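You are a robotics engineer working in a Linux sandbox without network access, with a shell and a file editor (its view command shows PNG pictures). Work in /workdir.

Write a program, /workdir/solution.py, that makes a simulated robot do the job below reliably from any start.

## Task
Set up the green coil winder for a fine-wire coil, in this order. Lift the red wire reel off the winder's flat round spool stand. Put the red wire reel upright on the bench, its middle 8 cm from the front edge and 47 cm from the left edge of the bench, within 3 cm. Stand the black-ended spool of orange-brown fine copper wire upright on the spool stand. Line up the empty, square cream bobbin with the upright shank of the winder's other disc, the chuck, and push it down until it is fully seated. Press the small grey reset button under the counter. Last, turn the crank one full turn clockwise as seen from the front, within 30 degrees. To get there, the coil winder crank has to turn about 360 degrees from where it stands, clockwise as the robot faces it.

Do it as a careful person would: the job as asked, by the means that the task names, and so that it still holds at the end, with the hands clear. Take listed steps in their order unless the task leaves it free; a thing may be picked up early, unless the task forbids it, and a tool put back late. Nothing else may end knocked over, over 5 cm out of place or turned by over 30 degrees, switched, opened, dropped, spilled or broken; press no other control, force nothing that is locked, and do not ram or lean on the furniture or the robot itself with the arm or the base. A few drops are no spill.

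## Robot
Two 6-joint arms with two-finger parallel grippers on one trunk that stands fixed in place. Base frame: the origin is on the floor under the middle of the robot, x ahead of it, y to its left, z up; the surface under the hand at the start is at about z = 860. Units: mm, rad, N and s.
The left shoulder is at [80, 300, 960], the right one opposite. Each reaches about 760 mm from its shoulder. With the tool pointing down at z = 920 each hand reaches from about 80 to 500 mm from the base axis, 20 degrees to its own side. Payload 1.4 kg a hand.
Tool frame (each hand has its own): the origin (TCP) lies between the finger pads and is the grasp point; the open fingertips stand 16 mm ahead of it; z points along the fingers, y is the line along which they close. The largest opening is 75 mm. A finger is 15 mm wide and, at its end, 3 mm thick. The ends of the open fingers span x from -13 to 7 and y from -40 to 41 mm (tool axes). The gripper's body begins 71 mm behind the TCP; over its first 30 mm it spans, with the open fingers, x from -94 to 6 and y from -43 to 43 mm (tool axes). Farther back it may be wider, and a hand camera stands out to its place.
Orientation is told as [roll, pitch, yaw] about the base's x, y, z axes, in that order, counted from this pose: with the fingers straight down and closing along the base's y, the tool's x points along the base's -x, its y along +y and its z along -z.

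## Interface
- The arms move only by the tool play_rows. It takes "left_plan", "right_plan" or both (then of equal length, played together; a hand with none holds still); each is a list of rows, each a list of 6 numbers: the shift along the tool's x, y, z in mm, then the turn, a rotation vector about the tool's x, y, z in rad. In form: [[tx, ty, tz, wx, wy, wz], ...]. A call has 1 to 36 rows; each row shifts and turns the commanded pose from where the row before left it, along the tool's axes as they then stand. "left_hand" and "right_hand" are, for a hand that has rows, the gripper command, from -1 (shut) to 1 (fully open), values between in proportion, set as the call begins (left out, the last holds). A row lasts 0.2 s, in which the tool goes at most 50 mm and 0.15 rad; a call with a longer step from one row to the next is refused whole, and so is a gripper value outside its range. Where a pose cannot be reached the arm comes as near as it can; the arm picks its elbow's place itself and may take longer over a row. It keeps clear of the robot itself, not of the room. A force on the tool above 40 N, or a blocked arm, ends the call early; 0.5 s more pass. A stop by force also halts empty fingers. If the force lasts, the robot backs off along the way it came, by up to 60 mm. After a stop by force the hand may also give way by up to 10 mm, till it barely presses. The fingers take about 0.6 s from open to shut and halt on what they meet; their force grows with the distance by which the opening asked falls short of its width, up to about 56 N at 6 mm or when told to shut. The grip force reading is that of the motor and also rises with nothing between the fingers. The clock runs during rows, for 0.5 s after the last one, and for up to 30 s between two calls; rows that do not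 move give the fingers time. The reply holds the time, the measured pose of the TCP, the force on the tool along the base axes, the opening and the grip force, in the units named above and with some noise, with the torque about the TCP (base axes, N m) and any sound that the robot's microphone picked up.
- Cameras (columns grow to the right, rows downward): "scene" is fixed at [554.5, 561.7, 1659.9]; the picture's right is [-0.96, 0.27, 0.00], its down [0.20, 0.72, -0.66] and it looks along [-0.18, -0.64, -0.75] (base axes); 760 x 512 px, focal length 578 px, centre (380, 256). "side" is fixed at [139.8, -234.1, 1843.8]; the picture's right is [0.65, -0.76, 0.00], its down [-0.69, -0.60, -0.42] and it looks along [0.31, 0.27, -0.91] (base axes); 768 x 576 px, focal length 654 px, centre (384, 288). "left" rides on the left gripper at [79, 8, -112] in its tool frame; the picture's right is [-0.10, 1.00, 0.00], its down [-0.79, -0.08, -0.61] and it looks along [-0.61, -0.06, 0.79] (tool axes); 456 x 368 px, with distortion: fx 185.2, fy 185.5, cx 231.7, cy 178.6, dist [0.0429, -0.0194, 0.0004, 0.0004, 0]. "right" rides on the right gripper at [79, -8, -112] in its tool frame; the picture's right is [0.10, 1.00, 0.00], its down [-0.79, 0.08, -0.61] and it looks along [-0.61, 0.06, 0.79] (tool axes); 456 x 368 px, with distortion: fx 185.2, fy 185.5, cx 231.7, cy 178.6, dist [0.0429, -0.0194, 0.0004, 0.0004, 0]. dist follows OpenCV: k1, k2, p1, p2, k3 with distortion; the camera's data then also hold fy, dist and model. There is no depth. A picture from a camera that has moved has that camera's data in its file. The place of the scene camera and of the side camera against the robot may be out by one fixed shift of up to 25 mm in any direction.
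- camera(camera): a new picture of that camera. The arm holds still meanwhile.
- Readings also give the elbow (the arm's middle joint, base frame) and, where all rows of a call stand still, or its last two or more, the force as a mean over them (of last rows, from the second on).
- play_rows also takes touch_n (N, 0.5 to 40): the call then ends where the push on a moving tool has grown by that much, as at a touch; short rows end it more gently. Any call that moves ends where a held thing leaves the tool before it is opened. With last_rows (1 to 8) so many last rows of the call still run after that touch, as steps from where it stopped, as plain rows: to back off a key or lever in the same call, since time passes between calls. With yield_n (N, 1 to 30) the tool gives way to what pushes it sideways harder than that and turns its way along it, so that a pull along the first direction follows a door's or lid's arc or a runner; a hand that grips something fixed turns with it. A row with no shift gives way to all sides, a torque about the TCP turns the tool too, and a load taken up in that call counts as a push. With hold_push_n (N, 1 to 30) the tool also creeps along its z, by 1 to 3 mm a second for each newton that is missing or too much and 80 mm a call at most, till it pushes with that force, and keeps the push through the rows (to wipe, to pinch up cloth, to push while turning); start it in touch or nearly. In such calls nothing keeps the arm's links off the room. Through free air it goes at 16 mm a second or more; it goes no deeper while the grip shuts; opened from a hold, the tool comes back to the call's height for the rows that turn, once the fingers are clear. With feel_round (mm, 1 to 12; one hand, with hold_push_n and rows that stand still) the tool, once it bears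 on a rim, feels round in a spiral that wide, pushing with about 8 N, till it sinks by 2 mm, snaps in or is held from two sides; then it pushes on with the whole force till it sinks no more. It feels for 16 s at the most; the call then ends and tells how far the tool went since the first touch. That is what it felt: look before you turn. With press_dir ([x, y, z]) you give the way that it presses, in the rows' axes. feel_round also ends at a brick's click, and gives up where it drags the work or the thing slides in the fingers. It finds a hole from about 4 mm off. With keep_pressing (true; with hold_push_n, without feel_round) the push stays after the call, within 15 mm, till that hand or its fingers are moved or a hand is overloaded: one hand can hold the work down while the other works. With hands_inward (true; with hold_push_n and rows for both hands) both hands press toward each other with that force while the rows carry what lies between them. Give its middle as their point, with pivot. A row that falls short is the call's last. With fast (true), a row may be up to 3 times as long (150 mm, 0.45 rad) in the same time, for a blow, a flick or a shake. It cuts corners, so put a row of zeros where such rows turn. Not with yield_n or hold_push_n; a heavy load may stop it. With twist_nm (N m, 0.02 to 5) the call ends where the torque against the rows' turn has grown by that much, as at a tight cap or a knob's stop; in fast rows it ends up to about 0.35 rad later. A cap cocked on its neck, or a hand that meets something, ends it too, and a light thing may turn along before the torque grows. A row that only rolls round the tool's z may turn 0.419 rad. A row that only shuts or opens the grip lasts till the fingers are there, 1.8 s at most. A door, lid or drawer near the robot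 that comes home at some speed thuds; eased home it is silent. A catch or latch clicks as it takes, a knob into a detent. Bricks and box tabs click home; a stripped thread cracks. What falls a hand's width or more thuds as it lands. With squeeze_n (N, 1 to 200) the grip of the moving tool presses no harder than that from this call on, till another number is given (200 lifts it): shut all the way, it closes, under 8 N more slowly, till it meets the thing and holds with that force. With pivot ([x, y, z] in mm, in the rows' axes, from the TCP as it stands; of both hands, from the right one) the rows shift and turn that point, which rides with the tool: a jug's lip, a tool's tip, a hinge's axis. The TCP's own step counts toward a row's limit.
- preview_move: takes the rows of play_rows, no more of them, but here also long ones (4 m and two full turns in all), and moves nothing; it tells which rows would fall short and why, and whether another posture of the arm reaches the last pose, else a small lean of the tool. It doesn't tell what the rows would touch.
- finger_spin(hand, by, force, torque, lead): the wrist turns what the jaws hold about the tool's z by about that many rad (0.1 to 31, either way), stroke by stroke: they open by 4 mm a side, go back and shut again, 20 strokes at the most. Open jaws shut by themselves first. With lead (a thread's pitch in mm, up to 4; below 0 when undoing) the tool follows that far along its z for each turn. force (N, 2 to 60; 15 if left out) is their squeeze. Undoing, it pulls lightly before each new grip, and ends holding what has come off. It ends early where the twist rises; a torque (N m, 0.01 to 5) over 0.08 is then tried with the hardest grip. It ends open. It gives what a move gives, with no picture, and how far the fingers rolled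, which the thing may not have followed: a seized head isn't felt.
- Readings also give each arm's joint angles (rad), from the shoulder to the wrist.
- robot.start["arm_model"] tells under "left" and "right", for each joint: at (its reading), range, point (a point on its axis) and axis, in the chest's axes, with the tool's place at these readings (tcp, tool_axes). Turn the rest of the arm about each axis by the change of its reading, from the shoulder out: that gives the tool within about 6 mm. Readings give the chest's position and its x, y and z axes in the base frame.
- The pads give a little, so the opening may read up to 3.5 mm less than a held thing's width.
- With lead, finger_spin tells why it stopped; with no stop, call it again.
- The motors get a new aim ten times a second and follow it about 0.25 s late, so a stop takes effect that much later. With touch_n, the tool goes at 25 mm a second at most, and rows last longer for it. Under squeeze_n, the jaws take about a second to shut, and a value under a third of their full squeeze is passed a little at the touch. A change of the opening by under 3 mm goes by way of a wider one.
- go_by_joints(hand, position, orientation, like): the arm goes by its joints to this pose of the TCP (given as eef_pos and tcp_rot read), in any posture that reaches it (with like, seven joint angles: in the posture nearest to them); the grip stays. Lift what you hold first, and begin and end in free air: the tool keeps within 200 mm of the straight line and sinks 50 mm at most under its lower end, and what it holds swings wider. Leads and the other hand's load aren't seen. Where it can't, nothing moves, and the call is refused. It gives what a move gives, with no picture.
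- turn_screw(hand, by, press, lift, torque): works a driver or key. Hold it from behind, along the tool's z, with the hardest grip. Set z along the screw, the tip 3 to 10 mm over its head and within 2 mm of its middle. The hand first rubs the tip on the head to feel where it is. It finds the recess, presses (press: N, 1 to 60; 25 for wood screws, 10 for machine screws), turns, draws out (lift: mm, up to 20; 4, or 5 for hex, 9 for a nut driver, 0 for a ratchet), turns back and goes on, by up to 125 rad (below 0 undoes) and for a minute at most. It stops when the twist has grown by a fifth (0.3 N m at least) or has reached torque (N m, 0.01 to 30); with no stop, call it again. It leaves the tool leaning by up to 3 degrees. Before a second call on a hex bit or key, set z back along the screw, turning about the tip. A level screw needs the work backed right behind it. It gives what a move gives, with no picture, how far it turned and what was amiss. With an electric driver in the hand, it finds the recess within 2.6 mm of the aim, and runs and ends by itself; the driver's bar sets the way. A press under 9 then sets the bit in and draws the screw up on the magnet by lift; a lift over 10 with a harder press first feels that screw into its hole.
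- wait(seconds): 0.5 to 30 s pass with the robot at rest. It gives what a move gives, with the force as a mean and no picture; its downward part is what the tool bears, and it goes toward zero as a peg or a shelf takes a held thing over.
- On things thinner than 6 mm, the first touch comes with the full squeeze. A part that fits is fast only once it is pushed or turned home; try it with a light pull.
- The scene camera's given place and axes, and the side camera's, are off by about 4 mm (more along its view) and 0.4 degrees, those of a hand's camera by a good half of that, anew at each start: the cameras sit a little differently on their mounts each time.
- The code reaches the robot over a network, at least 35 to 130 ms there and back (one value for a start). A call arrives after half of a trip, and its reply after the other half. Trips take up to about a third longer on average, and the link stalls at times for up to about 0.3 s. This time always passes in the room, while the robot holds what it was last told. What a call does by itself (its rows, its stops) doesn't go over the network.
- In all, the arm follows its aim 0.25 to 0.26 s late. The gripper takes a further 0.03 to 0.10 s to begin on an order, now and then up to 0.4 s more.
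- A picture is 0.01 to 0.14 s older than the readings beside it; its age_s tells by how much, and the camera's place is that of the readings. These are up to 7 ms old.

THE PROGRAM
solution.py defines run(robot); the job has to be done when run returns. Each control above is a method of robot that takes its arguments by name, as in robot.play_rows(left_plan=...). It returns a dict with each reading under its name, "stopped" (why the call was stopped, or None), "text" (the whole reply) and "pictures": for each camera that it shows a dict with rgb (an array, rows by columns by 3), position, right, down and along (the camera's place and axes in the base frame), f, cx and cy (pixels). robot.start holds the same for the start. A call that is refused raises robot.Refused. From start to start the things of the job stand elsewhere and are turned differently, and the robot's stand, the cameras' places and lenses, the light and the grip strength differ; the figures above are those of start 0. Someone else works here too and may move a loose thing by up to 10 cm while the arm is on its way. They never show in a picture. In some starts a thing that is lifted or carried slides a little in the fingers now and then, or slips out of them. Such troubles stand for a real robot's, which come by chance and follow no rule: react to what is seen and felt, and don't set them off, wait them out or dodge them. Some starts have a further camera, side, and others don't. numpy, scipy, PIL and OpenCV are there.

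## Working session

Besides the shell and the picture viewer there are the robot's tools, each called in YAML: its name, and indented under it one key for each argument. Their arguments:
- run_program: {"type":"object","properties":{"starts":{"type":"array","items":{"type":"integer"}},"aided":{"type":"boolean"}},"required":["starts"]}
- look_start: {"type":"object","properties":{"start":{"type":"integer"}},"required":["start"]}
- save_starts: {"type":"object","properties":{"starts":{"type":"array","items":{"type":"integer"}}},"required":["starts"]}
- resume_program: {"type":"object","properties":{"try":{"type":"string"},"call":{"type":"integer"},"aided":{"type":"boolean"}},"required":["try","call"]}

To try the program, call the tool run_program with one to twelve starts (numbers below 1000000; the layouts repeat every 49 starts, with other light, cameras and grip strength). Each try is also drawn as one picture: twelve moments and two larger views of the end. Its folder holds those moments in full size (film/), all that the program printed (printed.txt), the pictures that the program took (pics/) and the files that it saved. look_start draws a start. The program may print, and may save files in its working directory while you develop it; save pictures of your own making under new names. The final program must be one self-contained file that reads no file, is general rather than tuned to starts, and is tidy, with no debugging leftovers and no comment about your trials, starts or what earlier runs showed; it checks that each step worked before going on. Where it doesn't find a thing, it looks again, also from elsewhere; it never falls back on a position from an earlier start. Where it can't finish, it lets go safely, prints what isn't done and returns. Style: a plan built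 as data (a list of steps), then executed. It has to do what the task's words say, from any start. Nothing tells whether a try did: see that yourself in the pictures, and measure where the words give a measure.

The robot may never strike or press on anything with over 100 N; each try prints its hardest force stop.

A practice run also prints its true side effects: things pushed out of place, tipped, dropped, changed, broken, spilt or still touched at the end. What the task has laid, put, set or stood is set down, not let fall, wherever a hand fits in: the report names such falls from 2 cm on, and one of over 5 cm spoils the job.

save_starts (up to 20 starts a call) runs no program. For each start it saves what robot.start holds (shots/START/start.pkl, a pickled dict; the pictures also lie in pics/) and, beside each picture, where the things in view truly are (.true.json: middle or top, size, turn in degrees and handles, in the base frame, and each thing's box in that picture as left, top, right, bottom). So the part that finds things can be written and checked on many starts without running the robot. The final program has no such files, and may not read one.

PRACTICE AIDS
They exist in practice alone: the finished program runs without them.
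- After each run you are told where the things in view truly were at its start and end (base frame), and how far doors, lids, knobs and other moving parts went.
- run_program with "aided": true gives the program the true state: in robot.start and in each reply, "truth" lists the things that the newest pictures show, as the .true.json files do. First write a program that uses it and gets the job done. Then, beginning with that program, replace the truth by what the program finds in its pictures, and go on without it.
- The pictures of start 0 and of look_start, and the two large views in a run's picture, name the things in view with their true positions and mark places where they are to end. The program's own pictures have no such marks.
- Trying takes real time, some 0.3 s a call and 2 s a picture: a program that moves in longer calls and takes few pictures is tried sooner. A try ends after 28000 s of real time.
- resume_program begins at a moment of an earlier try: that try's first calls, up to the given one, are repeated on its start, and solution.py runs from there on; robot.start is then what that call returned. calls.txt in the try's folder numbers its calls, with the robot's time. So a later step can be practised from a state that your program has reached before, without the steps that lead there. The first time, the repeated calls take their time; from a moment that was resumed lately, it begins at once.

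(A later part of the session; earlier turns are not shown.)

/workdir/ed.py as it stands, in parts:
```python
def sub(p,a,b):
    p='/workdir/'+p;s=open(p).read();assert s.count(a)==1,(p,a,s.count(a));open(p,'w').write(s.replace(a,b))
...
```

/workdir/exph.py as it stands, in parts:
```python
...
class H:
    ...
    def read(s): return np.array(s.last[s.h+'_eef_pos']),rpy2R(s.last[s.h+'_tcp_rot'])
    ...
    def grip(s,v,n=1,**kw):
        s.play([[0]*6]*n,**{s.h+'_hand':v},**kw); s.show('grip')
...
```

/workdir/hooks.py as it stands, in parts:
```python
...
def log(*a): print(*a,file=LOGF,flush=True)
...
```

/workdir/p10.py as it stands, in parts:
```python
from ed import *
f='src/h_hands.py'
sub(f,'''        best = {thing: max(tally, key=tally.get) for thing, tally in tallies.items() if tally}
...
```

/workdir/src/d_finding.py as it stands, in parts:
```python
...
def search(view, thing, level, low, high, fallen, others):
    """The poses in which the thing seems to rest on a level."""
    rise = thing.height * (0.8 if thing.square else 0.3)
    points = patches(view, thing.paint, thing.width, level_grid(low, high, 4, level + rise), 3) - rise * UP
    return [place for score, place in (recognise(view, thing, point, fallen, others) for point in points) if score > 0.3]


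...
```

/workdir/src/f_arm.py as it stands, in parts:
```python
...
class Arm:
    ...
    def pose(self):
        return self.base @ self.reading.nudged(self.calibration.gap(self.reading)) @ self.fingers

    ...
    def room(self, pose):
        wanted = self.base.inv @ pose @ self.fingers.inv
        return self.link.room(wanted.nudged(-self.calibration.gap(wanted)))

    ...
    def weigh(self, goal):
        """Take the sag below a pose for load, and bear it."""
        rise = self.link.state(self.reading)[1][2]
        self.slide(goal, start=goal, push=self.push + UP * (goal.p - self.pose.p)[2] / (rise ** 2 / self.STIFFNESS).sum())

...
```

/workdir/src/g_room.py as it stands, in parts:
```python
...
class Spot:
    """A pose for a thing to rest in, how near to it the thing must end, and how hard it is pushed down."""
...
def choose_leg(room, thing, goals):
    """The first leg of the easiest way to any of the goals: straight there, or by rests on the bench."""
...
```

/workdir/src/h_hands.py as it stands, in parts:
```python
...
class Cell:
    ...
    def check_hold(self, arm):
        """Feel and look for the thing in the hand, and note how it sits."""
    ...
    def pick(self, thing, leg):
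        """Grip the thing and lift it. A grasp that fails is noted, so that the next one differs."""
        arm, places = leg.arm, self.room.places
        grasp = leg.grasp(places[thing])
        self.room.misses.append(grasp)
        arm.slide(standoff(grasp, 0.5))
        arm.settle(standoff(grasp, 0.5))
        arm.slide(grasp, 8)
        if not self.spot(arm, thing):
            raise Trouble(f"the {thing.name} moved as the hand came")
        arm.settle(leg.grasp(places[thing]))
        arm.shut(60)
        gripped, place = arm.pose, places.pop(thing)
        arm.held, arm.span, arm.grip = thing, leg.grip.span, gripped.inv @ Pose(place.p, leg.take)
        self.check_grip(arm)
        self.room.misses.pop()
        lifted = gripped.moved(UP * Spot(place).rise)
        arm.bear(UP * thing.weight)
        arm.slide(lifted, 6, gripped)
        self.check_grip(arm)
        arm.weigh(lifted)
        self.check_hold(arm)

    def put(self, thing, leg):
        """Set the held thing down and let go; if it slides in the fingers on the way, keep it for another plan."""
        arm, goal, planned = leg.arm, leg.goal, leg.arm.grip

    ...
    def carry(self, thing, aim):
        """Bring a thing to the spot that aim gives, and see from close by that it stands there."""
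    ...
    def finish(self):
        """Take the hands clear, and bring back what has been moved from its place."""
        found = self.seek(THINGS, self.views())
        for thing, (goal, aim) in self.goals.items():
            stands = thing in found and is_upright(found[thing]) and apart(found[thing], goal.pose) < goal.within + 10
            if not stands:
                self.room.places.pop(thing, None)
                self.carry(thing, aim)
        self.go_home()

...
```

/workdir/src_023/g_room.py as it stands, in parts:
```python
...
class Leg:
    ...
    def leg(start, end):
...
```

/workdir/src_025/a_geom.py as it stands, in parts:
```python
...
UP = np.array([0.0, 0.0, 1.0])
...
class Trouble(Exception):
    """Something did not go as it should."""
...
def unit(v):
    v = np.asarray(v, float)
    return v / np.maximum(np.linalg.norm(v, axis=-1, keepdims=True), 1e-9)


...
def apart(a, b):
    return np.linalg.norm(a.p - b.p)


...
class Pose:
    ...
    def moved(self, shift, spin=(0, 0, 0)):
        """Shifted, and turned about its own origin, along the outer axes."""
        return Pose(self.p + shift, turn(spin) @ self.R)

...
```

```bash
cd /workdir && cat src/f_arm.py src/g_room.py
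```

```text
def length(move):
    """The size of a shift and turn, as far as it moves the hand's parts."""
    return np.maximum(np.linalg.norm(move[..., :3], axis=-1), 250 * np.linalg.norm(move[..., 3:], axis=-1))


class Arm:
    """An arm with its hand and camera, moved by the pose that its fingers truly have."""

    FRICTION = np.radians([0.18, 0.14, 0.52, 0.44, 0.3, 0.26])
    FRICTION_PER_LOAD = np.radians([0, 0.063, 0, 0, 0, 0])
    STIFFNESS = np.array([80, 80, 80, 40, 10, 10]) * 1000.0

    def __init__(self, robot, hand):
        self.robot, self.hand = robot, hand
        self.link = Linkage(robot.start, hand)
        self.take(robot.start)
        self.rest()
        self.calibration = Calibration(self.link, self.reading)
        self.mount = self.reading.inv @ View(robot.start["pictures"][hand]).pose
        self.base, self.fingers, self.finger_fits = Pose(), Pose(), []
        self.held = self.grip = self.span = None
        self.clicks = 0

    def take(self, reply):
        turned = Rotation.from_euler("xyz", reply[f"{self.hand}_tcp_rot"]).as_matrix()
        self.reading = Pose(reply[f"{self.hand}_eef_pos"], turned @ DOWN)
        self.width = reply[f"{self.hand}_width"]

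    def rest(self):
        """Note that the arm is commanded to just where it is."""
        self.command, self.lead, self.trim, self.push = self.reading, np.zeros(6), np.zeros(6), np.zeros(3)

    @property
    def pose(self):
        return self.base @ self.reading.nudged(self.calibration.gap(self.reading)) @ self.fingers

    def reading_for(self, pose):
        wanted = reading = self.base.inv @ pose @ self.fingers.inv
        for _ in range(2):
            reading = wanted.nudged(-self.calibration.gap(reading))
        return reading

    def room(self, pose):
        wanted = self.base.inv @ pose @ self.fingers.inv
        return self.link.room(wanted.nudged(-self.calibration.gap(wanted)))

    def doubt(self, pose):
        """How far the fingers may be from a pose that they are sent to (mm)."""
        return np.sqrt(np.trace(self.calibration.doubt(self.reading_for(pose))[:3, :3]))

    def play(self, commands, steps, **options):
        """Send the arm through these commanded poses, by at most so many mm a row to each."""
        rows, last = [], self.command
        for command, step in zip(commands, steps):
            move = last.gap(command)
            count = int(length(move) / min(step, 36)) + 1
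            for _ in range(count):
                rows.append((move.reshape(2, 3) @ last.R / count).ravel().tolist())
                last = last.nudged(move / count)
        for first in range(0, len(rows), 36):
            try:
                reply = self.robot.play_rows(**{f"{self.hand}_plan": rows[first:first + 36]}, **options)
            except self.robot.Refused as refusal:
                raise Trouble(f"a move of the {self.hand} arm was refused: {refusal}")
            self.take(reply)
            self.clicks += str(reply.get("heard")).count("click")
            for row in rows[first:first + 36]:
                self.command = self.command @ Pose(row[:3], turn(row[3:]))
            if reply["stopped"] or "out of reach" in reply["text"]:
                self.regain()
                raise Trouble(f"the {self.hand} arm was stopped: {reply['stopped'] or 'out of reach'}")

    def regain(self):
        """Rows count from the commanded pose, which a stop leaves unknown: command one close by anew."""
        self.rest()
        for back in (3, 10, 25):
            pose = self.reading.moved(back * unit(self.link.foot - self.reading.p))
            with contextlib.suppress(self.robot.Refused):
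                self.take(self.robot.go_by_joints(hand=self.hand, position=pose.p.tolist(),
                                                  orientation=Rotation.from_matrix(pose.R @ DOWN).as_euler("xyz").tolist()))
                self.command = pose
                return

    def command_for(self, reading):
        """The soft joints need a command that leads by their friction and by the push. It never stretches the arm fully."""
        jacobian = self.link.state(reading)[1]
        command = reading.nudged(self.trim + jacobian @ (self.lead + self.push @ jacobian[:3] / self.STIFFNESS))
        return command.moved(max(3 - self.link.posture(command)[3], 0) * unit(self.link.foot - command.p))

    def follow(self, path, push=None):
        """Move along an array of poses, while the hand's push (N) changes to the one given."""
        aims = self.reading_for(path)
        if self.link.room(aims).min() < min(self.link.room(self.reading), 0) - 2:
            raise Trouble(f"the {self.hand} arm does not reach that far")
        aims = Pose(np.r_[[self.reading.p], aims.p], np.r_[[self.reading.R], aims.R])
        angles, _, torques = self.link.state(aims)
        frictions = self.FRICTION + self.FRICTION_PER_LOAD * np.abs(torques)
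        steps = length(aims[:-1].gap(aims[1:]))
        pushes = np.linspace(self.push, self.push if push is None else push, len(angles))
        commands = []
        for k in range(1, len(angles)):
            self.lead = np.clip(self.lead + 6 * (angles[k] - angles[k - 1]), -frictions[k], frictions[k])
            self.push, self.trim = pushes[k], self.trim * np.exp(-steps[k - 1] / 100)
            commands.append(self.command_for(aims[k]))
        self.play(commands + commands[-1:], [*(1.2 * steps + 4), 4])

    def slide(self, goal, step=10, start=None, push=None):
        """Move in a straight line, by so many mm a row."""
        start = start or self.pose
        move = start.gap(goal)
        count = int(length(move) / step) + 1
        self.follow(start.nudged(np.linspace(0, 1, count + 1)[1:, None] * move), push)

    def bear(self, push):
        """Change the hand's push without moving it."""
        self.slide(self.pose, push=push)

    def near(self, goal, within):
        miss = self.pose.gap(goal)
        return max(np.linalg.norm(miss[:3]), 90 * np.linalg.norm(miss[3:])) < within

    def settle(self, goal, within=2.5):
        """In free air, take out what is left of the way to a pose."""
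        for share in (0.0, 0.6, 0.6):
            if not self.near(goal, within):
                self.trim = self.trim + share * self.pose.gap(goal)
                self.slide(goal, 4)

    def weigh(self, goal):
        """Take the sag below a pose for load, and bear it."""
        rise = self.link.state(self.reading)[1][2]
        self.slide(goal, start=goal, push=self.push + UP * (goal.p - self.pose.p)[2] / (rise ** 2 / self.STIFFNESS).sum())

    def lower(self, goal, push):
        """Go down to a pose and push there. What catches on a rim is eased in by a little circling."""
        self.slide(goal, 4)
        if (self.pose.p - goal.p)[2] > 5:
            angle = np.linspace(0, 4 * np.pi, 25)[:, None]
            size = np.minimum(np.minimum(angle, angle[::-1]), 1)
            circle = np.hstack([np.cos(angle), np.sin(angle), 0 * angle])
            self.follow(goal.moved(5 * size * circle, 0.07 * size * np.sin(1.5 * angle) * UP))
        self.slide(goal, start=goal, push=-UP * push)

    def open_to(self, width, **options):
        self.play([self.command], [1], **{f"{self.hand}_hand": 2 * min(width, 75) / 75 - 1}, **options)

    def shut(self, force):
        """Shut the fingers. What turns between them as they close may seem to leave them, so they try twice."""
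        try:
            self.open_to(0, squeeze_n=force)
        except Trouble:
            self.open_to(0, squeeze_n=force)

    def view(self):
        """A view from the hand's camera. The first ones also tell how the fingers stand before it."""
        view = View(self.robot.camera(camera=self.hand)["pictures"][self.hand])
        self.reading, view.pose = view.pose @ self.mount.inv, self.mount
        if self.width > 73.5 and len(self.finger_fits) < 5:
            self.finger_fits.append(locate(view, OPEN_FINGERS, Pose(), spread(2.5, 0.2), self.mount.p))
            best = sorted(self.finger_fits, key=lambda f: -f.support)[:3]
            self.fingers = Pose(np.median([f.pose.p for f in best], axis=0))
        view.hide_gripper(self.fingers, self.width)
        view.pose = self.pose @ self.fingers.inv @ self.mount
        return view

    def look(self, others=()):
        """A view from which the arm learns where it is, if the winder shows in it."""
        view = self.view()
        if self.held:
            others = [*others, (self.held.shape, self.pose @ self.grip)]
        outer = np.kron(np.eye(2), self.base.R)
        slack = outer @ self.calibration.doubt(self.reading) @ outer.T * 2 + spread(1, 0.2)
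        tool = self.pose @ self.fingers.inv
        found = locate(view, WINDER, Pose(), slack, tool.p, others)
        view.aligned = found.support > 0.3 and found.count > 50
        if view.aligned:
            pull = (found.information + np.linalg.inv(slack)) @ tool.gap(found.pose.inv @ tool)
            blunt = outer.T @ np.linalg.inv(5 * np.eye(6) + found.information @ spread(0.3, 0.05))
            self.calibration.learn(self.reading, blunt @ found.information @ outer, blunt @ pull)
            view.pose = self.pose @ self.fingers.inv @ self.mount
        return view


# ---------------------------------------------------------------- keeping clear

ANYWHERE = Shape(Block((-300, -900, 0), (900, 900, 52)), Block((-81, -190, 0), (81, 70, 175)))
BENCH_BRIM = Shape(Block((0, -900, -45), (3, 900, 1)))
OTHER_HAND = Shape(Block((-140, -62, -280), (100, 62, 16)))


def hand_balls(width):
    """Balls (x, y, z, radius) that cover the gripper and its camera, in the tool's frame."""
    body = [(x, y, -86, 20) for x in (-76, -44, -12) for y in (-26, 0, 26)]
    body += [(-44, 0, z, 36) for z in (-125, -165, -205, -245)] + [(-102, 0, -172, 38)]
    body += [(x, 0, -124, 9) for x in (10, 35, 60)] + [(86, y, -124, 15) for y in (-8, 8)]
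    slices = ((13, -8, 5, 2), (5, -15, 5, 3), (-4, -21, 6, 4), (-14, -27, 8, 4),
              (-26, -36, 13, 3), (-40, -42, 19, 3), (-58, -42, 24, 2))
    fingers = [(x, side * thick / 2, z, thick / 2) for z, top, thick, count in slices for side in (-1, 1)
               for x in np.linspace(7 - thick / 2, top + thick / 2, count)]
    sides = np.r_[np.zeros(len(body)), np.sign(np.array(fingers)[:, 1])]
    return np.r_[body, fingers] + np.multiply.outer(width, np.outer(sides, [0, 0.5, 0, 0]))


def thing_balls(thing, pose):
    angles = np.arange(12) * np.pi / 6 + np.pi / 4
    rim = np.c_[np.cos(angles), np.sin(angles)]
    rim *= (thing.width / 2 - 3) / (np.abs(rim).max(1, keepdims=True) if thing.square else 1)
    points = [(x, y, z) for x, y in np.r_[rim, [(0, 0)]] for z in (3 - thing.height / 2, thing.height / 2 - 3)]
    return np.c_[pose(points), np.full(len(points), 3)]


class Room:
    """What stands where, in the winder's frame."""

    def __init__(self, arms):
        self.arms, self.places = arms, {}
        self.front = self.left = self.chuck = None
        self.crank, self.misses = 0.0, []

    def holder(self, thing):
        return next((arm for arm in self.arms if arm.held is thing), None)

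    def things(self):
        """The pose of each thing that is known to stand somewhere or to be in a hand."""
        return {**self.places, **{arm.held: arm.pose @ arm.grip for arm in self.arms if arm.held}}

    def seen(self, *but):
        """The shapes, beside the winder, that may hide something in a picture."""
        shapes = [(thing.shape, place) for thing, place in self.things().items() if thing not in but]
        if self.front is not None:
            shapes.append((BENCH_BRIM, Pose((self.front, 0, 0))))
        if self.chuck is not None and CHUCK_BARS not in but:
            shapes.append((CHUCK_BARS, standing((0, 0, 0), self.chuck)))
        return shapes

    def solids(self, arm, but=()):
        """What an arm must keep clear of. While a thing is missing, that is wherever it may stand."""
        front = -300 if self.front is None else self.front
        bench = Shape(Block((front, -900, -900), (900, 900, 0)), Block((-900, -900, -900), (900, 900, -45)),
                      Block((front, -900, 0), (900, -350, 65)), Block((260, -900, 0), (900, 900, 90)))
        solids = [(bench, Pose()), (HOUSING, Pose()), (CRANK, crank_at(self.crank))]
        solids += [(ANYWHERE, Pose())] * (len(self.things()) < len(THINGS))
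        solids = [solid for solid in solids if solid[0] not in but]
        solids += [(thing.shape, place) for thing, place in self.places.items() if thing not in but]
        return solids + [(OTHER_HAND, other.pose) for other in self.arms if other is not arm and other not in but]

    def clearance(self, balls, poses, solids):
        centres = poses(balls[..., :3])
        flat = centres.reshape(-1, 3)
        gaps = np.min([shape.distance(place.inv(flat)) for shape, place in solids], axis=0)
        return (gaps.reshape(centres.shape[:-1]) - balls[..., 3]).min(-1)

    def strain(self, arm, poses, width, but=()):
        """How awkward the poses are: 0 with room to spare, infinite where the arm can't go."""
        room = arm.room(poses)
        clear, reached = np.zeros(room.shape), room > 2
        balls = hand_balls(np.broadcast_to(width, room.shape)[reached])
        clear[reached] = self.clearance(balls, poses[reached], self.solids(arm, (*but, *self.arms)))
        cost = (np.maximum(30 - room, 0) / 12) ** 2 + (np.maximum(12 - room, 0) / 3) ** 2 + (np.maximum(14 - clear, 0) / 6) ** 2
        return np.where(clear > 2.5, cost, np.inf)

    def easiest(self, ways, dislike, width, but=()):
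        """Of several ways, each an array of poses, the easiest one and the arm for it."""
        costs = np.array([self.strain(arm, ways, width, but).max(1) + dislike for arm in self.arms])
        if not np.isfinite(costs.min()):
            raise Trouble("no hand can get there")
        arm, way = np.unravel_index(costs.argmin(), costs.shape)
        return self.arms[arm], way

    def route(self, arm, goal):
        """A smooth path, a pose for each row, that stays in reach and clear of all things, with any load over the bench."""
        balls, solids = hand_balls(max(arm.width, 40)), self.solids(arm)
        if arm.held:
            balls = np.r_[balls, thing_balls(arm.held, arm.grip)]
        first, move = arm.pose, arm.pose.gap(goal)

        def curves(bends, count):
            t = np.linspace(0, 1, count)[:, None]
            basis = np.hstack([4 * t * (1 - t) ** 3, 6 * t ** 2 * (1 - t) ** 2, 4 * t ** 3 * (1 - t)])
            return first.nudged(t * move + basis @ bends)

        def judge(bends, count=24):
            paths = curves(bends, count)
            room, clear = arm.room(paths), self.clearance(balls, paths, solids)
            short = np.maximum(25 - clear, 0) ** 2 + 0.5 * np.maximum(20 - room, 0) ** 2
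            short += 30 * np.maximum(8 - clear, 0) ** 2 + 30 * np.maximum(4 - room, 0) ** 2
            if arm.held:
                short += np.maximum(self.front + 55 - (paths @ arm.grip).p[..., 0], 0) ** 2
            steps = length(paths[:, :-1].gap(paths[:, 1:]))
            cost = (steps * (1 + 0.02 * (short[:, 1:] + short[:, :-1]))).sum(1)
            return cost, clear.min(1) > min(6, clear[0, 0] - 1, clear[0, -1] - 1), room.min(1) > min(0, room[0, 0] - 1)

        dice, scale = np.random.default_rng(0), np.array([60, 60, 60, 0, 0.05 if arm.held else 0.25, 0.25])
        bends = np.array([np.outer([1, 1, 1], [x, 0, z, 0, 0, 0]) for x in (0, -80, -160) for z in range(0, 250, 40)])
        for size in (1, 1, 0.7, 0.7, 0.5, 0.3, 0.2, 0.1):
            best = bends[np.argsort(judge(bends)[0])[:4]]
            bends = np.r_[best, (best + size * scale * dice.normal(size=(9, 4, 3, 6))).reshape(-1, 3, 6)]
        _, clear, reached = judge(best[:1], 60)
        if not (clear[0] and reached[0]):
            raise Trouble(f"the {arm.hand} hand has no clear way")
        path = curves(best[0], 400)
        gone = np.r_[0, np.cumsum(length(path[:-1].gap(path[1:])))]
        t = np.linspace(0, 1, int(gone[-1] / 22) + 3)[1:]
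        return path[np.minimum(np.searchsorted(gone, gone[-1] * (t + t * t * (3 - 2 * t)) / 2), 399)]


def on_handle(angle, bank):
    """Tool poses that pinch the crank's handle, with the hand rolled about the axle by a bank."""
    hand = aimed((crank_at(angle) @ Pose(CRANK_HANDLE)).p, 0, 65, bank)
    return hand.moved(4 * hand.R[..., 2])


def choose_stroke(room, arm, end):
    """The longest easy stroke toward an angle of the crank: its angles, and the hand's bank for each."""
    bank, span = np.array([(bank, span) for bank in range(-45, 31, 15) for span in range(15, 46 - bank, 15)]).T
    span = np.clip(end - room.crank, -span, span)
    gone = span[:, None] * np.linspace(0, 1, 19)
    angles, banks = room.crank + gone, (np.sign(span) * bank)[:, None] + gone
    costs = room.strain(arm, on_handle(angles, banks), 42, [CRANK]).max(1) - np.abs(span) / 8 + np.abs(banks).max(1) / 30
    if not np.isfinite(costs.min()):
        raise Trouble(f"the {arm.hand} hand cannot turn the crank from there")
    return angles[costs.argmin()], banks[costs.argmin()]


@dataclass(eq=False)
class Spot:
    """A pose for a thing to rest in, how near to it the thing must end, and how hard it is pushed down."""

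    pose: Pose
    within: float = 15.0
    push: float = 1.0

    @property
    def rise(self):
        """How far above the spot the thing comes and goes."""
        return 40.0 if np.linalg.norm(self.pose.p[:2] - CHUCK[:2]) < 35 else 32.0

    def holds(self, place):
        miss, alike = place.p - self.pose.p, dot(place.R[:, 2], self.pose.R[:, 2])
        return np.linalg.norm(miss[:2]) < self.within and abs(miss[2]) < 5 and alike > np.cos(np.radians(7))


@dataclass(eq=False)
class Grip:
    """A thing's pose in the fingers, its width between them, and the dislike for that; or arrays of these."""

    pose: Pose
    span: np.ndarray
    dislike: np.ndarray

    def __getitem__(self, index):
        return Grip(self.pose[index], self.span[index], self.dislike[index])


@dataclass
class Leg:
    """One way to carry a thing: the arm, its grip, how wide it opens, and how the thing is turned at either end."""

    cost: float
    arm: Arm
    grip: Grip
    width: float
    take: np.ndarray
    leave: np.ndarray
    goal: Spot

    def grasp(self, place):
        return Pose(place.p, self.take) @ self.grip.pose.inv


def standoff(grasp, share=1.0):
    return grasp.moved(share * (15 * UP - 60 * grasp.R[..., 2]))


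def is_upright(pose):
    return bool(pose.R[2, 2] > 0.7)


def usual_grips(thing, toppled):
    """Grips across the top flange, or by the wall of the bobbin's hole for a tight corner; more for what has toppled."""
    top, tilts = thing.height / 2 - thing.depth, np.r_[30:60:5, 60:70:2.5, 70:91:5]
    grips = [(0, 0, top + high, tilt, 0, thing.width, (high / 5) ** 2) for high in (0, 4, 8) for tilt in tilts]
    if thing.square:
        grips += [(-7.3, side, 30.5, tilt, 0, 16, 14) for side in (-17, 17) for tilt in tilts if 45 <= tilt <= 70]
    if toppled:
        grips += [(0, 0, top + 4, tilt, 0, thing.width, 1) for tilt in (-60, -45, -30, 0, 15, 100)]
        grips += [(0, 0, -top - 4, tilt, 180, thing.width, 1) for tilt in (-60, -45, -30, 30, 45, 60, 75, 90)]
        grips += [(-8 * np.sin(angle), -8 * np.cos(angle), 0, np.degrees(angle), 90, thing.height, 3)
                  for angle in np.radians([0, 45])]
    x, y, z, tilt, bank, span, dislike = np.array(grips).T
    return Grip(aimed(np.c_[x, y, z], 0, tilt, bank).inv, span, dislike + np.minimum(((tilt - 50) / 25) ** 2, 3))


def leaning_grips(arm):
    """A held thing may be set down leaning a little, or a little short, as if it sat differently in the fingers."""
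    roll, pitch, short = np.array(list(itertools.product((-3, 0, 3), (-4, -2, 0, 2, 4), (0, 3.5)))).T
    shifted = Pose(np.outer(short, -UP), turn(np.radians(np.c_[roll, pitch, 0 * roll])))
    return Grip(arm.grip @ shifted, arm.span + 0 * roll, (roll / 2) ** 2 + (pitch / 2) ** 2 + 2 * short)


def best_grasps(room, arm, thing, grips, spot, skews):
    """For each grip, the least strain of a grasp at the spot, with the thing's turn and the fingers' opening for it."""
    spins = np.add.outer(np.arange(0, 360, 90), skews) if thing.square else np.arange(0, 360, 7.5)
    turns, skews = spot.pose.R @ standing((0, 0, 0), spins.ravel()).R, np.resize(skews, spins.size)
    grasps, span = Pose(spot.pose.p, turns) @ grips.pose[:, None].inv, grips.span[:, None] + 0 * skews
    width = np.minimum(span * (np.cos(np.radians(skews)) + np.abs(np.sin(np.radians(skews)))) + 15, 75)
    facing = np.arctan2(*(spot.pose.p - arm.base(arm.link.foot))[1::-1]) / 2
    fingers = grasps.R[..., 2] @ turn(facing * UP)
    cost = (np.arctan2(fingers[..., 1], fingers[..., 0] + 0.2) / 0.65) ** 2 + (skews * thing.width / span / 13) ** 2
    for miss in room.misses:
        cost += 6 * np.exp(-((grasps.gap(miss) / [5, 5, 5, 0.25, 0.25, 0.25]) ** 2).sum(-1))
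    cost[(fingers[..., 0] < -0.3) | (fingers[..., 2] > 0.2)] = np.inf
    for poses, opening, weight in ((grasps, width, 0.3), (grasps, span, 0.3), (standoff(grasps, 0.4), width, 0.5),
                                   (standoff(grasps), width, 0.5), (grasps.moved(UP * spot.rise), span, 1.0)):
        left = np.isfinite(cost)
        cost[left] += weight * room.strain(arm, poses[left], opening[left], [thing])
    rows, best = np.arange(len(cost)), cost.argmin(1)
    return cost[rows, best], turns[best], width[rows, best]


def rests(room, thing):
    """Free spots along the front of the bench, where a thing may be set down to be gripped anew."""
    points = [(room.front + 55, y, 0) for y in np.arange(-300, room.left - 45, 30)]
    poses = [thing.on(point, yaw) for point in points for yaw in ((0, -20, 20) if thing.square else (0,))]
    if not is_upright(room.things()[thing]):
        poses += [thing.on(point, yaw, lying=True) for point in points[::2] for yaw in range(0, 360, 60)]
    solids = room.solids(None, [thing, *room.arms])[1:]
    return [Spot(pose) for pose in poses if room.clearance(thing_balls(thing, Pose()), pose, solids) > 15]


def choose_leg(room, thing, goals):
    """The first leg of the easiest way to any of the goals: straight there, or by rests on the bench."""
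    holder, source = room.holder(thing), Spot(room.things()[thing])
    toppled = not is_upright(source.pose)
    usual, present = usual_grips(thing, toppled), holder and leaning_grips(holder)

    @functools.cache
    def grasps(arm, grips, spot):
        skews = np.arange(-24, 25, 8) if spot is source and thing.square else np.zeros(1)
        return best_grasps(room, arm, thing, grips, spot, skews)

    def leg_by(arm, grips, start, end):
        (taking, take, width), (leaving, leave, _) = grasps(arm, grips, start), grasps(arm, grips, end)
        costs = (0 if grips is present else taking) + leaving + grips.dislike * (1.0 if end in goals else 0.4)
        k = costs.argmin()
        return Leg(costs[k] + apart(start.pose, end.pose) / 400, arm, grips[k], width[k], take[k], leave[k], end)

    def easiest(start, end):
        if holder and start is source:
            return leg_by(holder, present, start, end)
        return min((leg_by(arm, usual, start, end) for arm in room.arms), key=lambda leg: leg.cost)

    to_go = dict.fromkeys(goals, 0.0)
    if all(easiest(source, goal).cost > 8.5 for goal in goals):
        spots = rests(room, thing)
        for _ in range(1 + toppled):
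            to_go |= {spot: 8 + min(easiest(spot, end).cost + rest for end, rest in to_go.items()) for spot in spots}
    leg = min((easiest(source, end) for end in to_go), key=lambda leg: leg.cost + to_go[leg.goal])
    if not np.isfinite(leg.cost + to_go[leg.goal]):
        raise Trouble(f"no hand can carry the {thing.name} to its place")
    return leg
```

```bash
cd /workdir && cat hooks.py build.py lg.sh ctx.sh ed.py drop.py noside.py; cat t14.py
```

```text
import pickle,time,warnings
warnings.simplefilter('ignore')
np.set_printoptions(precision=1,suppress=True,linewidth=200)
LOGF=open('log.txt','w')
def log(*a): print(*a,file=LOGF,flush=True)
class Spy:
    def __init__(s,r): s.r=r;s.start=r.start;s.Refused=r.Refused;s.last=r.start;s.pics=0;s.truth=None;s.cmd={h:Pose(r.start[h+'_eef_pos'],Rotation.from_euler('xyz',r.start[h+'_tcp_rot']).as_matrix()@DOWN) for h in('left','right')}
    def __getattr__(s,n):
        def f(**k):
            x=getattr(s.r,n)(**k)
            for h in s.cmd:
                for row in k.get(h+'_plan',[]): s.cmd[h]=s.cmd[h]@Pose(row[:3],turn(row[3:]))
            if n!='camera':
                s.last=x
                for key in x:
                    if 'sound' in key or 'reach' in key or 'heard' in key: log('NOTE',key,x[key])
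            else: s.pics+=1;s.truth=x.get('truth')
            return x
        return f
NAMES={REEL:'insulated wire reel',SPOOL:'fine copper wire spool',BOBBIN:'coil bobbin'}
G={}
def aim_of(P):
    h,b,t=Rotation.from_matrix(P.R@DOWN).as_euler('ZXY',degrees=True);return np.r_[P.p,h,-t,b]
def lean(P): return np.degrees(np.arccos(np.clip(P.R[2,2],-1,1)))
def fmt(P): return np.array2string(aim_of(P),precision=1)
def tfmt(P): return f'{P.p} yaw {P.yaw:.1f} lean {lean(P):.1f}'
def wrap(cls,name,before=None,after=None):
    f=getattr(cls,name) if cls else globals()[name]
    def g(*a,**k):
        if before: before(*a,**k)
        r=f(*a,**k)
        if after: after(r,*a,**k)
        return r
    if cls: setattr(cls,name,g)
    else: globals()[name]=g
def state(a):
    l=G['robot'].last;h=a.hand
    return f"t{l['time_s']} F{np.array(l[h+'_ft_force'])} w{a.width} g{l[h+'_grip_force']}"
def _fol(r,a,path,*x,**k):
    g=path[-1].gap(a.pose);log(f"  {a.hand[0]} go {len(path.p)} to {fmt(path[-1])} miss {g[:3]} {np.degrees(g[3:])} {state(a)}", G['robot'].last.get('sound','') )
wrap(Arm,'follow',after=_fol)
wrap(Arm,'open_to',after=lambda r,a,w,**k:log(f'  {a.hand[0]} open_to {w:.0f} {state(a)}'))
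def _lb(a,*x): G['before']=a.pose;G['n']=G.get('n',0)
def _la(v,a,*x):
    g=G['before'].gap(a.pose);log(f"  {a.hand[0]} look#{G['robot'].pics} aligned {v.aligned} fix {g[:3]} {np.degrees(g[3:])} doubt {a.doubt(a.pose):.1f}")
wrap(Arm,'look',_lb,_la)
def true_of(thing):
    for t in G['robot'].truth or []:
        if t['name']==NAMES[thing]: return f"TRUE mid {np.array(t['centre'])-G['O']} yaw {t['yaw']} tilt {t.get('tilt')}"
    return ''
wrap(None,'locate',after=lambda r,*a,**k:G.__setitem__('fit',r))
wrap(None,'likeness',after=lambda r,*a,**k:G.__setitem__('like',r))
VIEWS=[]
def tru(name):
    for t in G['robot'].truth or []:
        if t['name']==name: return t
def pack(v): return (v.rgb.astype(np.uint8),v.free>0,v.pose.p,v.pose.R,v.focal,v.centre,v.lens)
def keep(kind,v,**k): VIEWS.append(dict(kind=kind,view=pack(v),pic=G['robot'].pics,O=G.get('O'),truth=G['robot'].truth,places=[(t.name,p.p,p.R) for t,p in G['cell'].room.places.items()],**k))
wrap(Cell,'__init__',after=lambda r,c,*a:G.__setitem__('cell',c))
wrap(Cell,'track',before=lambda c,v,th,pl,sl,*x:(G.__setitem__('like',0),keep('track',v,name=th.name,p=pl.p,R=pl.R,slack=sl,held=bool(c.room.holder(th)))))
wrap(Cell,'track',after=lambda r,c,v,th,pl,*a:log(f"    track {th.name} sup {G['fit'].support:.2f} n {G['fit'].count} like {G['like']:.2f}",r and f"{tfmt(r)} moved {r.p-pl.p}",true_of(th)))
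wrap(Cell,'seek',after=lambda r,c,*a,**k:[log('seek',th.name,tfmt(p),true_of(th)) for th,p in r.items()])
wrap(None,'recognise',after=lambda r,v,th,*a:r[0]>.2 and log(f"    search#{G['robot'].pics} {th.name} {r[0]:.2f} {tfmt(r[1])}"))
wrap(None,'bench_edge',after=lambda r,vs,ax,*a:(log('EDGE',r,len(vs)),ax and r and [keep('survey',v) for v in vs]))
wrap(None,'turned_to',before=lambda v,sh,pl,an,*a:keep('crank' if sh is CRANK else 'chuck',v[-1],angles=an),after=lambda r,v,sh,*a:log('    crank' if sh is CRANK else '    CHUCK',r and round(r,1),'TRUE',(tru('coil winder crank') or {}).get('now')))
wrap(None,'choose_leg',after=lambda l,room,th,goal:log(f'LEG {th.name} {l.arm.hand} cost {l.cost:.1f} hand {fmt(l.grip.pose.inv)} grasp {fmt(l.grasp(room.things()[th]))} leave {fmt(Pose(l.goal.pose.p,l.leave)@l.grip.pose.inv)} to {tfmt(l.goal.pose)}'))
wrap(None,'carry_out',before=lambda c,s:log('STEP',s.what))
wrap(Trouble,'__init__',before=lambda t,m:log('TROUBLE',m))
def begin(robot):
    robot=G['robot']=Spy(robot)
    for t in robot.start.get('truth',[]):
        if t['name']=='winder chuck': G['O']=np.array(t['top'])-[0,0,127]
    return robot
_run=run
def run(robot):
    t0=time.process_time()
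    try: _run(begin(robot))
    finally: pickle.dump(VIEWS,open('views.pkl','wb'));log('CPU',time.process_time()-t0)
wrap(None,'choose_stroke',after=lambda r,*a:log(f'STROKE {r[0][0]:.0f}-{r[0][-1]:.0f} bank {r[1][0]:.0f}'))
wrap(Arm,'regain',after=lambda r,a:log('REGAIN',a.reading.gap(a.command)[:3]))
def _dump(room,th,goal):
    pickle.dump(dict(arms=[(a.calibration.mean,a.calibration.covariance,a.calibration.angles,a.base.p,a.base.R,a.fingers.p,a.reading.p,a.reading.R) for a in room.arms],places=[(t.name,p.p,p.R) for t,p in room.places.items()],start={k:v for k,v in G['robot'].start.items() if k!='truth'}),open(f'leg_{th.name[:4]}.pkl','wb'))
wrap(None,'choose_leg',before=lambda room,th,goal:th in room.places and _dump(room,th,goal))
import glob,sys
s=''.join(open(f).read() for f in sorted(glob.glob('/workdir/src/*.py')))
for f in sys.argv[1:]: s+='\n\n'+open(f).read()
open('/workdir/solution.py','w').write(s); compile(s,'solution.py','exec'); print(len(s.splitlines()),'lines')
#!/bin/bash
# short log: lg.sh RUN [regex]
grep -E "${2:-STEP|TROUBLE|LEG|EDGE|seek|track|crank|ZERO|NOTE|CPU}" /workdir/runs/$1/log.txt | sed -E 's/ +/ /g; s/\[ /[/g; s/red wire //; s/fine wire //; s/ t[0-9.]* F/ F/; s/aligned //' | cut -c1-${3:-170}
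#!/bin/bash
# ctx.sh RUN before after [regex] [max]: context of troubles
./lg.sh $1 "STEP|TROUBLE|LEG|seek|track|crank|NOTE| go |open_to|STROKE" 175 | sed -E 's/\] \[[-0-9. ]*\] F\[[-0-9. ]*\]/]/; s/ like [0-9.]*//; s/the (left|right) arm was stopped: //; s/; the commanded.*//' | grep -B${2:-4} -A${3:-3} -m${5:-3} -E "${4:-TROUBLE}"
def sub(p,a,b):
    p='/workdir/'+p;s=open(p).read();assert s.count(a)==1,(p,a,s.count(a));open(p,'w').write(s.replace(a,b))
def between(p,a,b,new):
    """replace from start of a up to (not including) b; b=None -> end"""
    p='/workdir/'+p;s=open(p).read();assert s.count(a)==1,(p,a,s.count(a));i=s.index(a);j=len(s) if b is None else s.index(b,i+1);open(p,'w').write(s[:i]+new+s[j:])
import os
SEED=int(os.getcwd().split('start')[-1].split('_')[0].split('/')[0])
DICE=np.random.default_rng(SEED)
DROPS={t:1 for t in THINGS}
_travel=Cell.travel
def _drop_travel(c,arm,goal):
    if arm.held and DROPS[arm.held]:
        DROPS[arm.held]-=1
        c.go_home(but=arm);path=c.room.route(arm,goal);k=int(DICE.integers(2,len(path.p)))
        arm.follow(path[:k]);log('FORCED DROP at',(arm.pose@arm.grip).p)
        w=arm.width
        arm.open_to(75);arm.open_to(0)
        raise Trouble('forced drop')
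    _travel(c,arm,goal)
Cell.travel=_drop_travel
PLAN[4:6]=[]
import os
SEED=int(os.getcwd().split('start')[-1].split('_')[0].split('/')[0])
_begin=begin
def begin(robot):
    r=_begin(robot);r.start=dict(r.start,pictures={k:v for k,v in r.start['pictures'].items() if k!='side' and (k!='scene' or SEED not in (163,165,175,183))});return r
from dev import *
TH={t.name:t for t in (REEL,SPOOL,BOBBIN)}
def unpack(t):
    rgb,free,p,R,focal,centre,lens=t
    v=View(dict(rgb=rgb,right=R[:,0],down=R[:,1],along=R[:,2],position=p,f=focal[0],fy=focal[1],cx=centre[0]+.5,cy=centre[1]+.5,dist=lens));v.free=free.astype(np.float32);return v
def load(pattern,kind):
    for f in sorted(glob.glob(f'/workdir/runs/{pattern}/views.pkl')):
        for d in pickle.load(open(f,'rb')):
            if isinstance(d,dict) and d['kind']==kind: d['run']=f.split('/')[-2];d['v']=unpack(d['view']);yield d
def crop(v,th,pose,sc=4,draw=True,half=62,img=None):
    c=v.project(pose.p);im=big((v.rgb if img is None else img).astype(np.uint8),sc)
    if draw: dots(im,v.project(visible_edges(v,th.shape,pose,[(WINDER,Pose())])[0]),(255,0,0),sc,1.2)
    x,y=np.clip(c,half,[456-half,368-half]).astype(int);return im[(y-half)*sc:(y+half)*sc,(x-half)*sc:(x+half)*sc][::-1,::-1]
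```

```bash
cd /workdir && cat > t57.py <<'E'
import glob,re,numpy as np
# first check_hold after each shut: how far the thing was from the planned grip, and what followed
rows=[]
for f in sorted(glob.glob('runs/02[3679]_*/log.txt')):
    L=open(f).read().splitlines();st=None
    for i,l in enumerate(L):
        if 'open_to 0 ' in l and st in('put','stand','seat'): 
            seq=[];out='ok'
            for m in L[i+1:]:
                if 'track' in m and 'moved' in m: seq.append(np.array(re.search(r'moved \[([^\]]*)\]',m).group(1).split(),float));name=m.split()[1:4]
                if 'TROUBLE' in m and ('left the' in m or 'between' in m or 'does not show' in m): out='LOST';break
                if 'open_to' in m: break
            if seq: rows.append((np.linalg.norm(seq[0]),f.split('/')[1],name[-1] if name[0]!='bobbin' else 'bobbin',[np.round(s).astype(int).tolist() for s in seq[:4]],out))
            elif out=='LOST': rows.append((-1,f.split('/')[1],st,[],out))
        if l.startswith('STEP'): st=l.split()[1]
d=np.array([r[0] for r in rows if r[0]>=0]);print(len(d),np.percentile(d,[50,75,90,95,98]))
for r in sorted(rows,key=lambda r:-r[0]):
    if r[0]>7 or r[4]=='LOST' or any(np.linalg.norm(s)>7 for s in r[3]): print(round(r[0],1),*r[1:])
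E
python t57.py; for r in 026_start134 029_start163; do ./ctx.sh $r 6 3 "does not reach" 1; done
```

```text
139 [1.71172428 2.2438471  3.14737577 4.62702928 6.58460351]
16.2 029_start183 reel [[-3, 0, -16]] LOST
9.7 027_start144 bobbin [[5, -7, -5], [0, 0, 0], [0, 0, 0], [-1, 0, 0]] ok
7.5 023_start102 reel [[-7, -2, -1], [-1, 0, 0], [0, 0, 0], [0, 0, 0]] ok
5.4 023_start111 reel [[-5, 0, -1]] LOST
3.0 023_start110 reel [[0, 3, -1], [0, -1, 0], [2, 0, -4], [2, 0, 1]] LOST
1.6 026_start135 reel [[1, 0, 1]] LOST
1.6 023_start105 bobbin [[1, 0, -1], [16, 13, -5], [0, 0, 0], [0, 0, 0]] ok
1.2 027_start146 reel [[0, 1, 1]] LOST
-1 023_start3 put [] LOST
-1 023_start3 put [] LOST
-1 023_start3 put [] LOST
-1 023_start3 put [] LOST
-1 023_start3 put [] LOST
-1 023_start3 put [] LOST
-1 023_start3 put [] LOST
-1 023_start3 put [] LOST
-1 023_start3 stand [] LOST
-1 029_start134 put [] LOST
 r go 5 to [43. -137.4 151.3 52.5 62.3 0. ] miss [0. 0.4 0.5] w74.7 g0.1 
 track reel sup 0.72 n 131 [46.6 -135.7 141.4] yaw 0.0 lean 1.1 moved [3.7 1.8 -0.3] TRUE mid [40. -139. 141.] yaw 120.0 tilt 0
 r go 2 to [46.7 -135.6 150.9 52.5 62.3 0. ] miss [0.7 0.3 -2.4] w74.7 g0.1 
 r go 1 to [46.7 -135.6 150.9 52.5 62.3 0. ] miss [-0.1 -1. -0.9] w74.7 g0.1 
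 r open_to 0 F[2.8 0.6 -0.1] w58.5 g52.8
 r go 1 to [46.2 -137. 149.8 52.4 62.4 0.2] miss [-2.3 -1.1 0.8] w58.5 g52.5 
TROUBLE the right arm does not reach that far
 track reel sup 0.70 n 106 [42.8 -134.7 141.9] yaw 52.8 lean 2.1 moved [0.3 1.1 1.4] TRUE mid [35. -138. 142.] yaw 120.0 tilt 1
LEG reel right cost 0.7 hand [-2.6 -0.9 6.9 -0.1 63.9 -0.4] grasp [41.3 -136.6 148.8 30.2 61.8 -0.2] leave [-135.2 -251.4 24.4 14.9 63.9 -0.4] to [-132.9 -249.9 17.5] yaw 0.0 
 r go 13 to [-115.7 -221.7 203.6 6. 60. 1.9] miss [-8.7 -2.8 -20.5] w58.5 g53.0 grep: /workdir/runs/026_start134/log.txt: No such file or directory
```

```bash
cd /workdir && ls runs | grep -E "^02[6-9]" | tr '\n' ' '; echo; ./ctx.sh 029_start134 8 5 "TROUBLE" 3; ./lg.sh 029_start163 "LEG|TROUBLE" | head -5; cat dev.py; cat t12m.py | head -40
```

```text
026_start119 026_start120 026_start122 026_start123 026_start125 026_start127 026_start129 026_start131 026_start132 026_start133 026_start135 026_start136 027_start129 027_start135 027_start138 027_start139 027_start140 027_start141 027_start142 027_start143 027_start144 027_start146 027_start161 027_start162 028_start123 028_start140 029_start101 029_start126 029_start134 029_start150 029_start163 029_start164 029_start165 029_start167 029_start175 029_start183 
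 r go 7 to [-49.1 -134.3 204.3 -0. 50.1 -0. ] miss [-0.5 0.3 -0.2] w75.2 g0.0 
 track reel sup 0.78 n 109 [-3. -133.4 142.3] yaw 0.0 lean 0.1 moved [0.1 1. 1. ] TRUE mid [-4. -133. 141.] yaw 124.0 tilt 0
 r go 4 to [-26. -133.4 178.6 -0. 50.1 -0. ] miss [-0.2 -0.2 -0.3] w75.2 g0.0 
 r go 5 to [-3. -133.4 151.8 -0. 50.1 -0. ] miss [-1.1 -0.6 -1.6] w75.2 g0.0 
 track reel sup 0.74 n 149 [-2.4 -133.2 142.3] yaw 0.0 lean 0.3 moved [0.6 0.1 0. ] TRUE mid [-4. -133. 141.] yaw 124.0 tilt 0
 r go 2 to [-2.4 -133.2 151.8 -0. 50.1 -0. ] miss [-0.7 -0. -2. ] w75.2 g0.0 
 r open_to 0 F[-5.3 -1.7 -0.4] w58.6 g58.7
 r go 1 to [-1.4 -132.8 150.8 0.2 50.1 0.1] miss [-0.2 -0. 0.7] w58.6 g58.6 
TROUBLE stopped in row 7 (right hand): the held thing left the tool
TROUBLE the reel is not between the fingers
 r go 1 to [-1.2 -133.9 183.6 -0.2 50.7 0. ] miss [-0.5 -0.3 -1.1] w0.0 g36.5 
 r open_to 20 F[-4. -0.4 -2.7] w19.9 g0.1
 r go 12 to [-48. -134.1 235.9 -0.2 50.4 -0.1] miss [-0.1 0.7 -1.3] w19.9 g0.1 
 r go 16 to [-312.7 -318.9 186.5 29.7 45. 0. ] miss [-0.9 -0.1 -1. ] w19.9 g0.0 
seek reel [-8.1 -135.6 141.2] yaw -0.0 lean 0.3 TRUE mid [-9. -134. 141.] yaw 127.0 tilt 0
--
 l go 2 to [114.5 103.4 70.3 -35.5 68.4 0.1] miss [-1.2 2.6 -7. ] w31.3 g0.0 
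 l go 2 to [114.5 103.4 70.3 -35.5 68.4 0.1] miss [1.6 1.3 -0.8] w31.3 g0.1 
 l go 5 to [137.3 87.3 51.8 -35.5 68.4 0.1] miss [2.3 3.1 2.3] w31.3 g0.1 
 track bobbin sup 0.82 n 142 [141.5 64.8 22.2] yaw 54.2 lean 0.6 moved [7.7 -4.2 0.8] TRUE mid [143. 63. 22.] yaw 54.0 tilt 0
 l go 3 to [145. 83.1 52.6 -35.5 68.4 0.1] miss [1.6 2.7 -0.1] w31.3 g0.1 
 l go 1 to [145. 83.1 52.6 -35.5 68.4 0.1] miss [1.1 2.1 -0.4] w31.3 g0.1 
 l open_to 0 F[-1.9 0.8 2.2] w14.7 g58.8
 l go 1 to [145.5 83.8 52.5 -35.6 68.4 0.2] miss [0.3 -0.1 0.2] w14.7 g59.0 
TROUBLE the left arm does not reach that far
 track bobbin sup 0.81 n 136 [145.2 63.9 22.6] yaw -35.4 lean 0.7 moved [2.8 -1. 0.6] TRUE mid [146. 62. 23.] yaw 54.0 tilt 0
LEG bobbin left cost 0.8 hand [-10.3 16.9 29.9 -0.2 67.8 0.3] grasp [154.2 81.5 52.4 -59.5 68.4 0.6] leave [-159.1 79.4 52.4 -20.2 67.8 0.3] to [-155.3 60. 22.5] yaw -20.0 lea
 l go 27 to [-159.1 79.4 84.4 -20.2 67.8 0.3] miss [-1.4 2.8 -6.3] w14.7 g59.1 
 track bobbin sup 0.83 n 139 [-159.7 64.8 47.3] yaw -19.3 lean 1.1 moved [-1.1 0.4 0.1] TRUE mid [-159. 65. 46.] yaw 70.0 tilt 1
 l go 3 to [-158.2 79. 84.3 -20.3 68.1 0.5] miss [0.1 0.3 -3.9] w14.7 g58.5 
LEG reel right cost 2.4 hand [0. -0. 9.5 -0. 62.5 0. ] grasp [37. -134.9 151.2 52.5 62.3 0. ] leave [-132.9 -249.9 27. 7.5 62.5 0. ] to [-132.9 -249.9 17.5] yaw 0.0 lean 
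TROUBLE the right arm does not reach that far
LEG reel right cost 0.7 hand [-2.6 -0.9 6.9 -0.1 63.9 -0.4] grasp [41.3 -136.6 148.8 30.2 61.8 -0.2] leave [-135.2 -251.4 24.4 14.9 63.9 -0.4] to [-132.9 -249.9 17.5] yaw
LEG spool right cost 1.1 hand [0. -0. 10. -0. 62.5 0. ] grasp [-150.9 99.4 35.6 30. 62.4 0.2] leave [20. -135. 159. 7.5 62.5 0. ] to [20. -135. 149.] yaw 0.0 lean 0.0
LEG spool right cost 0.8 hand [-0.2 0. 8.9 0.2 62.3 -0.2] grasp [-156.5 87. 67.4 30.1 62. -0.2] leave [19.8 -135. 157.9 7.7 62.3 -0.2] to [20. -135. 149.] yaw 0.0 lean 0.
import pickle,glob,os,sys,time
for _f in sorted(glob.glob('/workdir/src/*.py')): exec(compile(open(_f).read(),_f,'exec'),globals())
from tab import truth
from mont import mont
np.set_printoptions(precision=2,suppress=True,linewidth=200)
def shot(s): return pickle.load(open(f'/workdir/shots/{s}/start.pkl','rb'))
def worigin(T): return np.array(T['winder chuck']['top'])-[0,0,127]
def dots(im,uv,col=(255,255,0),sc=1,r=1):
    for u in (np.asarray(uv)+.5)*sc-.5:
        if np.isfinite(u).all() and abs(u).max()<1e4: cv2.circle(im,(int(u[0]*16),int(u[1]*16)),int(r*16),col,-1,cv2.LINE_AA,4)
    return im
def big(rgb,sc): return cv2.resize(rgb,None,fx=sc,fy=sc,interpolation=cv2.INTER_CUBIC)
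def toolpose(rd,h): return Pose(rd[h+'_eef_pos'],Rotation.from_euler('xyz',rd[h+'_tcp_rot']).as_matrix()@DOWN)
from t12 import *
for s in range(int(sys.argv[1]),49,2):
    room,O=world(s);line=f'{s:2d}';t0=time.time()
    for th,goal in GOALS.items(): line+=' |'+chain(room,th,goal)
    print(line,f'{time.time()-t0:.0f}s',flush=True)
```

```bash
cd /workdir && cp -r src src_029 && cat > e30.py <<'E'
from ed import *
sub('src/f_arm.py','''    def doubt(self, pose):
        """How far the fingers''','''    def drawn_in(self, pose):
        """The pose, a little nearer to the shoulder if it lies at the end of the arm's reach."""
        return pose.moved(np.clip(5 - self.room(pose), 0, 15) * unit(self.base(self.link.foot) - pose.p))

    def doubt(self, pose):
        """How far the fingers''')
sub('src/h_hands.py','lifted = gripped.moved(UP * Spot(place).rise)','lifted = arm.drawn_in(gripped.moved(UP * Spot(place).rise))')
sub('src/h_hands.py','''        arm.weigh(lifted)
        self.check_hold(arm)
''','''        arm.weigh(lifted)
        self.check_hold(arm)
        if apart(arm.grip, leg.grip.pose) > 11:
            self.put(thing, choose_leg(self.room, thing, [Spot(place)]))
            raise Trouble(f"the {thing.name} slid in the fingers")
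''')
sub('src/h_hands.py','"""Grip the thing and lift it. A grasp that fails is noted, so that the next one differs."""','"""Grip the thing and lift it; what slides goes back down. A failed grasp is noted, so that the next one differs."""')
sub('src/h_hands.py','''        """Take the hands clear, and bring back what has been moved from its place."""''','''        """Take the hands clear. What does not show in its place is looked at from close by, and brought back if need be."""''')
sub('src/h_hands.py','''                self.room.places.pop(thing, None)
                self.carry(thing, aim)''','''                self.room.places[thing] = found.get(thing) or aim().pose
                self.carry(thing, aim)''')
E
python e30.py && python build.py hooks.py; ./lg.sh 029_start183 "LEG|TROUBLE|track| go |open_to" 200 | sed -n 1,30p | cut -c1-200 | grep -n -B8 -A3 "16\.\]" | head -30; grep -n "" runs/029_start183/calls.txt | sed -n 25,60p | cut -c1-120
```

```text
1774 lines
25:25 73.5 s camera
26:26 77.5 s play_rows
27:27 77.6 s camera
28:28 87.2 s play_rows
29:29 91.2 s play_rows
30:30 91.3 s camera
31:31 100.0 s play_rows
32:32 100.1 s camera
33:33 105.7 s play_rows
34:34 109.7 s play_rows
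35:35 109.7 s camera
36:36 112.3 s play_rows
37:37 114.1 s play_rows
38:38 114.2 s camera
39:39 116.6 s play_rows
40:40 117.8 s play_rows
41:41 119.3 s play_rows
42:42 120.9 s play_rows
43:43 123.0 s play_rows
44:44 124.0 s play_rows
45:45 124.0 s camera
46:46 131.5 s play_rows
47:47 132.3 s go_by_joints
48:48 133.3 s play_rows
49:49 134.3 s play_rows
50:50 137.7 s play_rows
51:51 142.1 s play_rows
52:52 142.2 s camera
53:53 146.7 s camera
54:54 156.6 s play_rows
55:55 156.8 s camera
56:56 162.1 s play_rows
57:57 166.7 s play_rows
58:58 166.8 s camera
59:59 191.8 s play_rows
60:60 192.8 s play_rows
```

```bash
cd /workdir && python build.py hooks.py noside.py
```

```text
1781 lines
```

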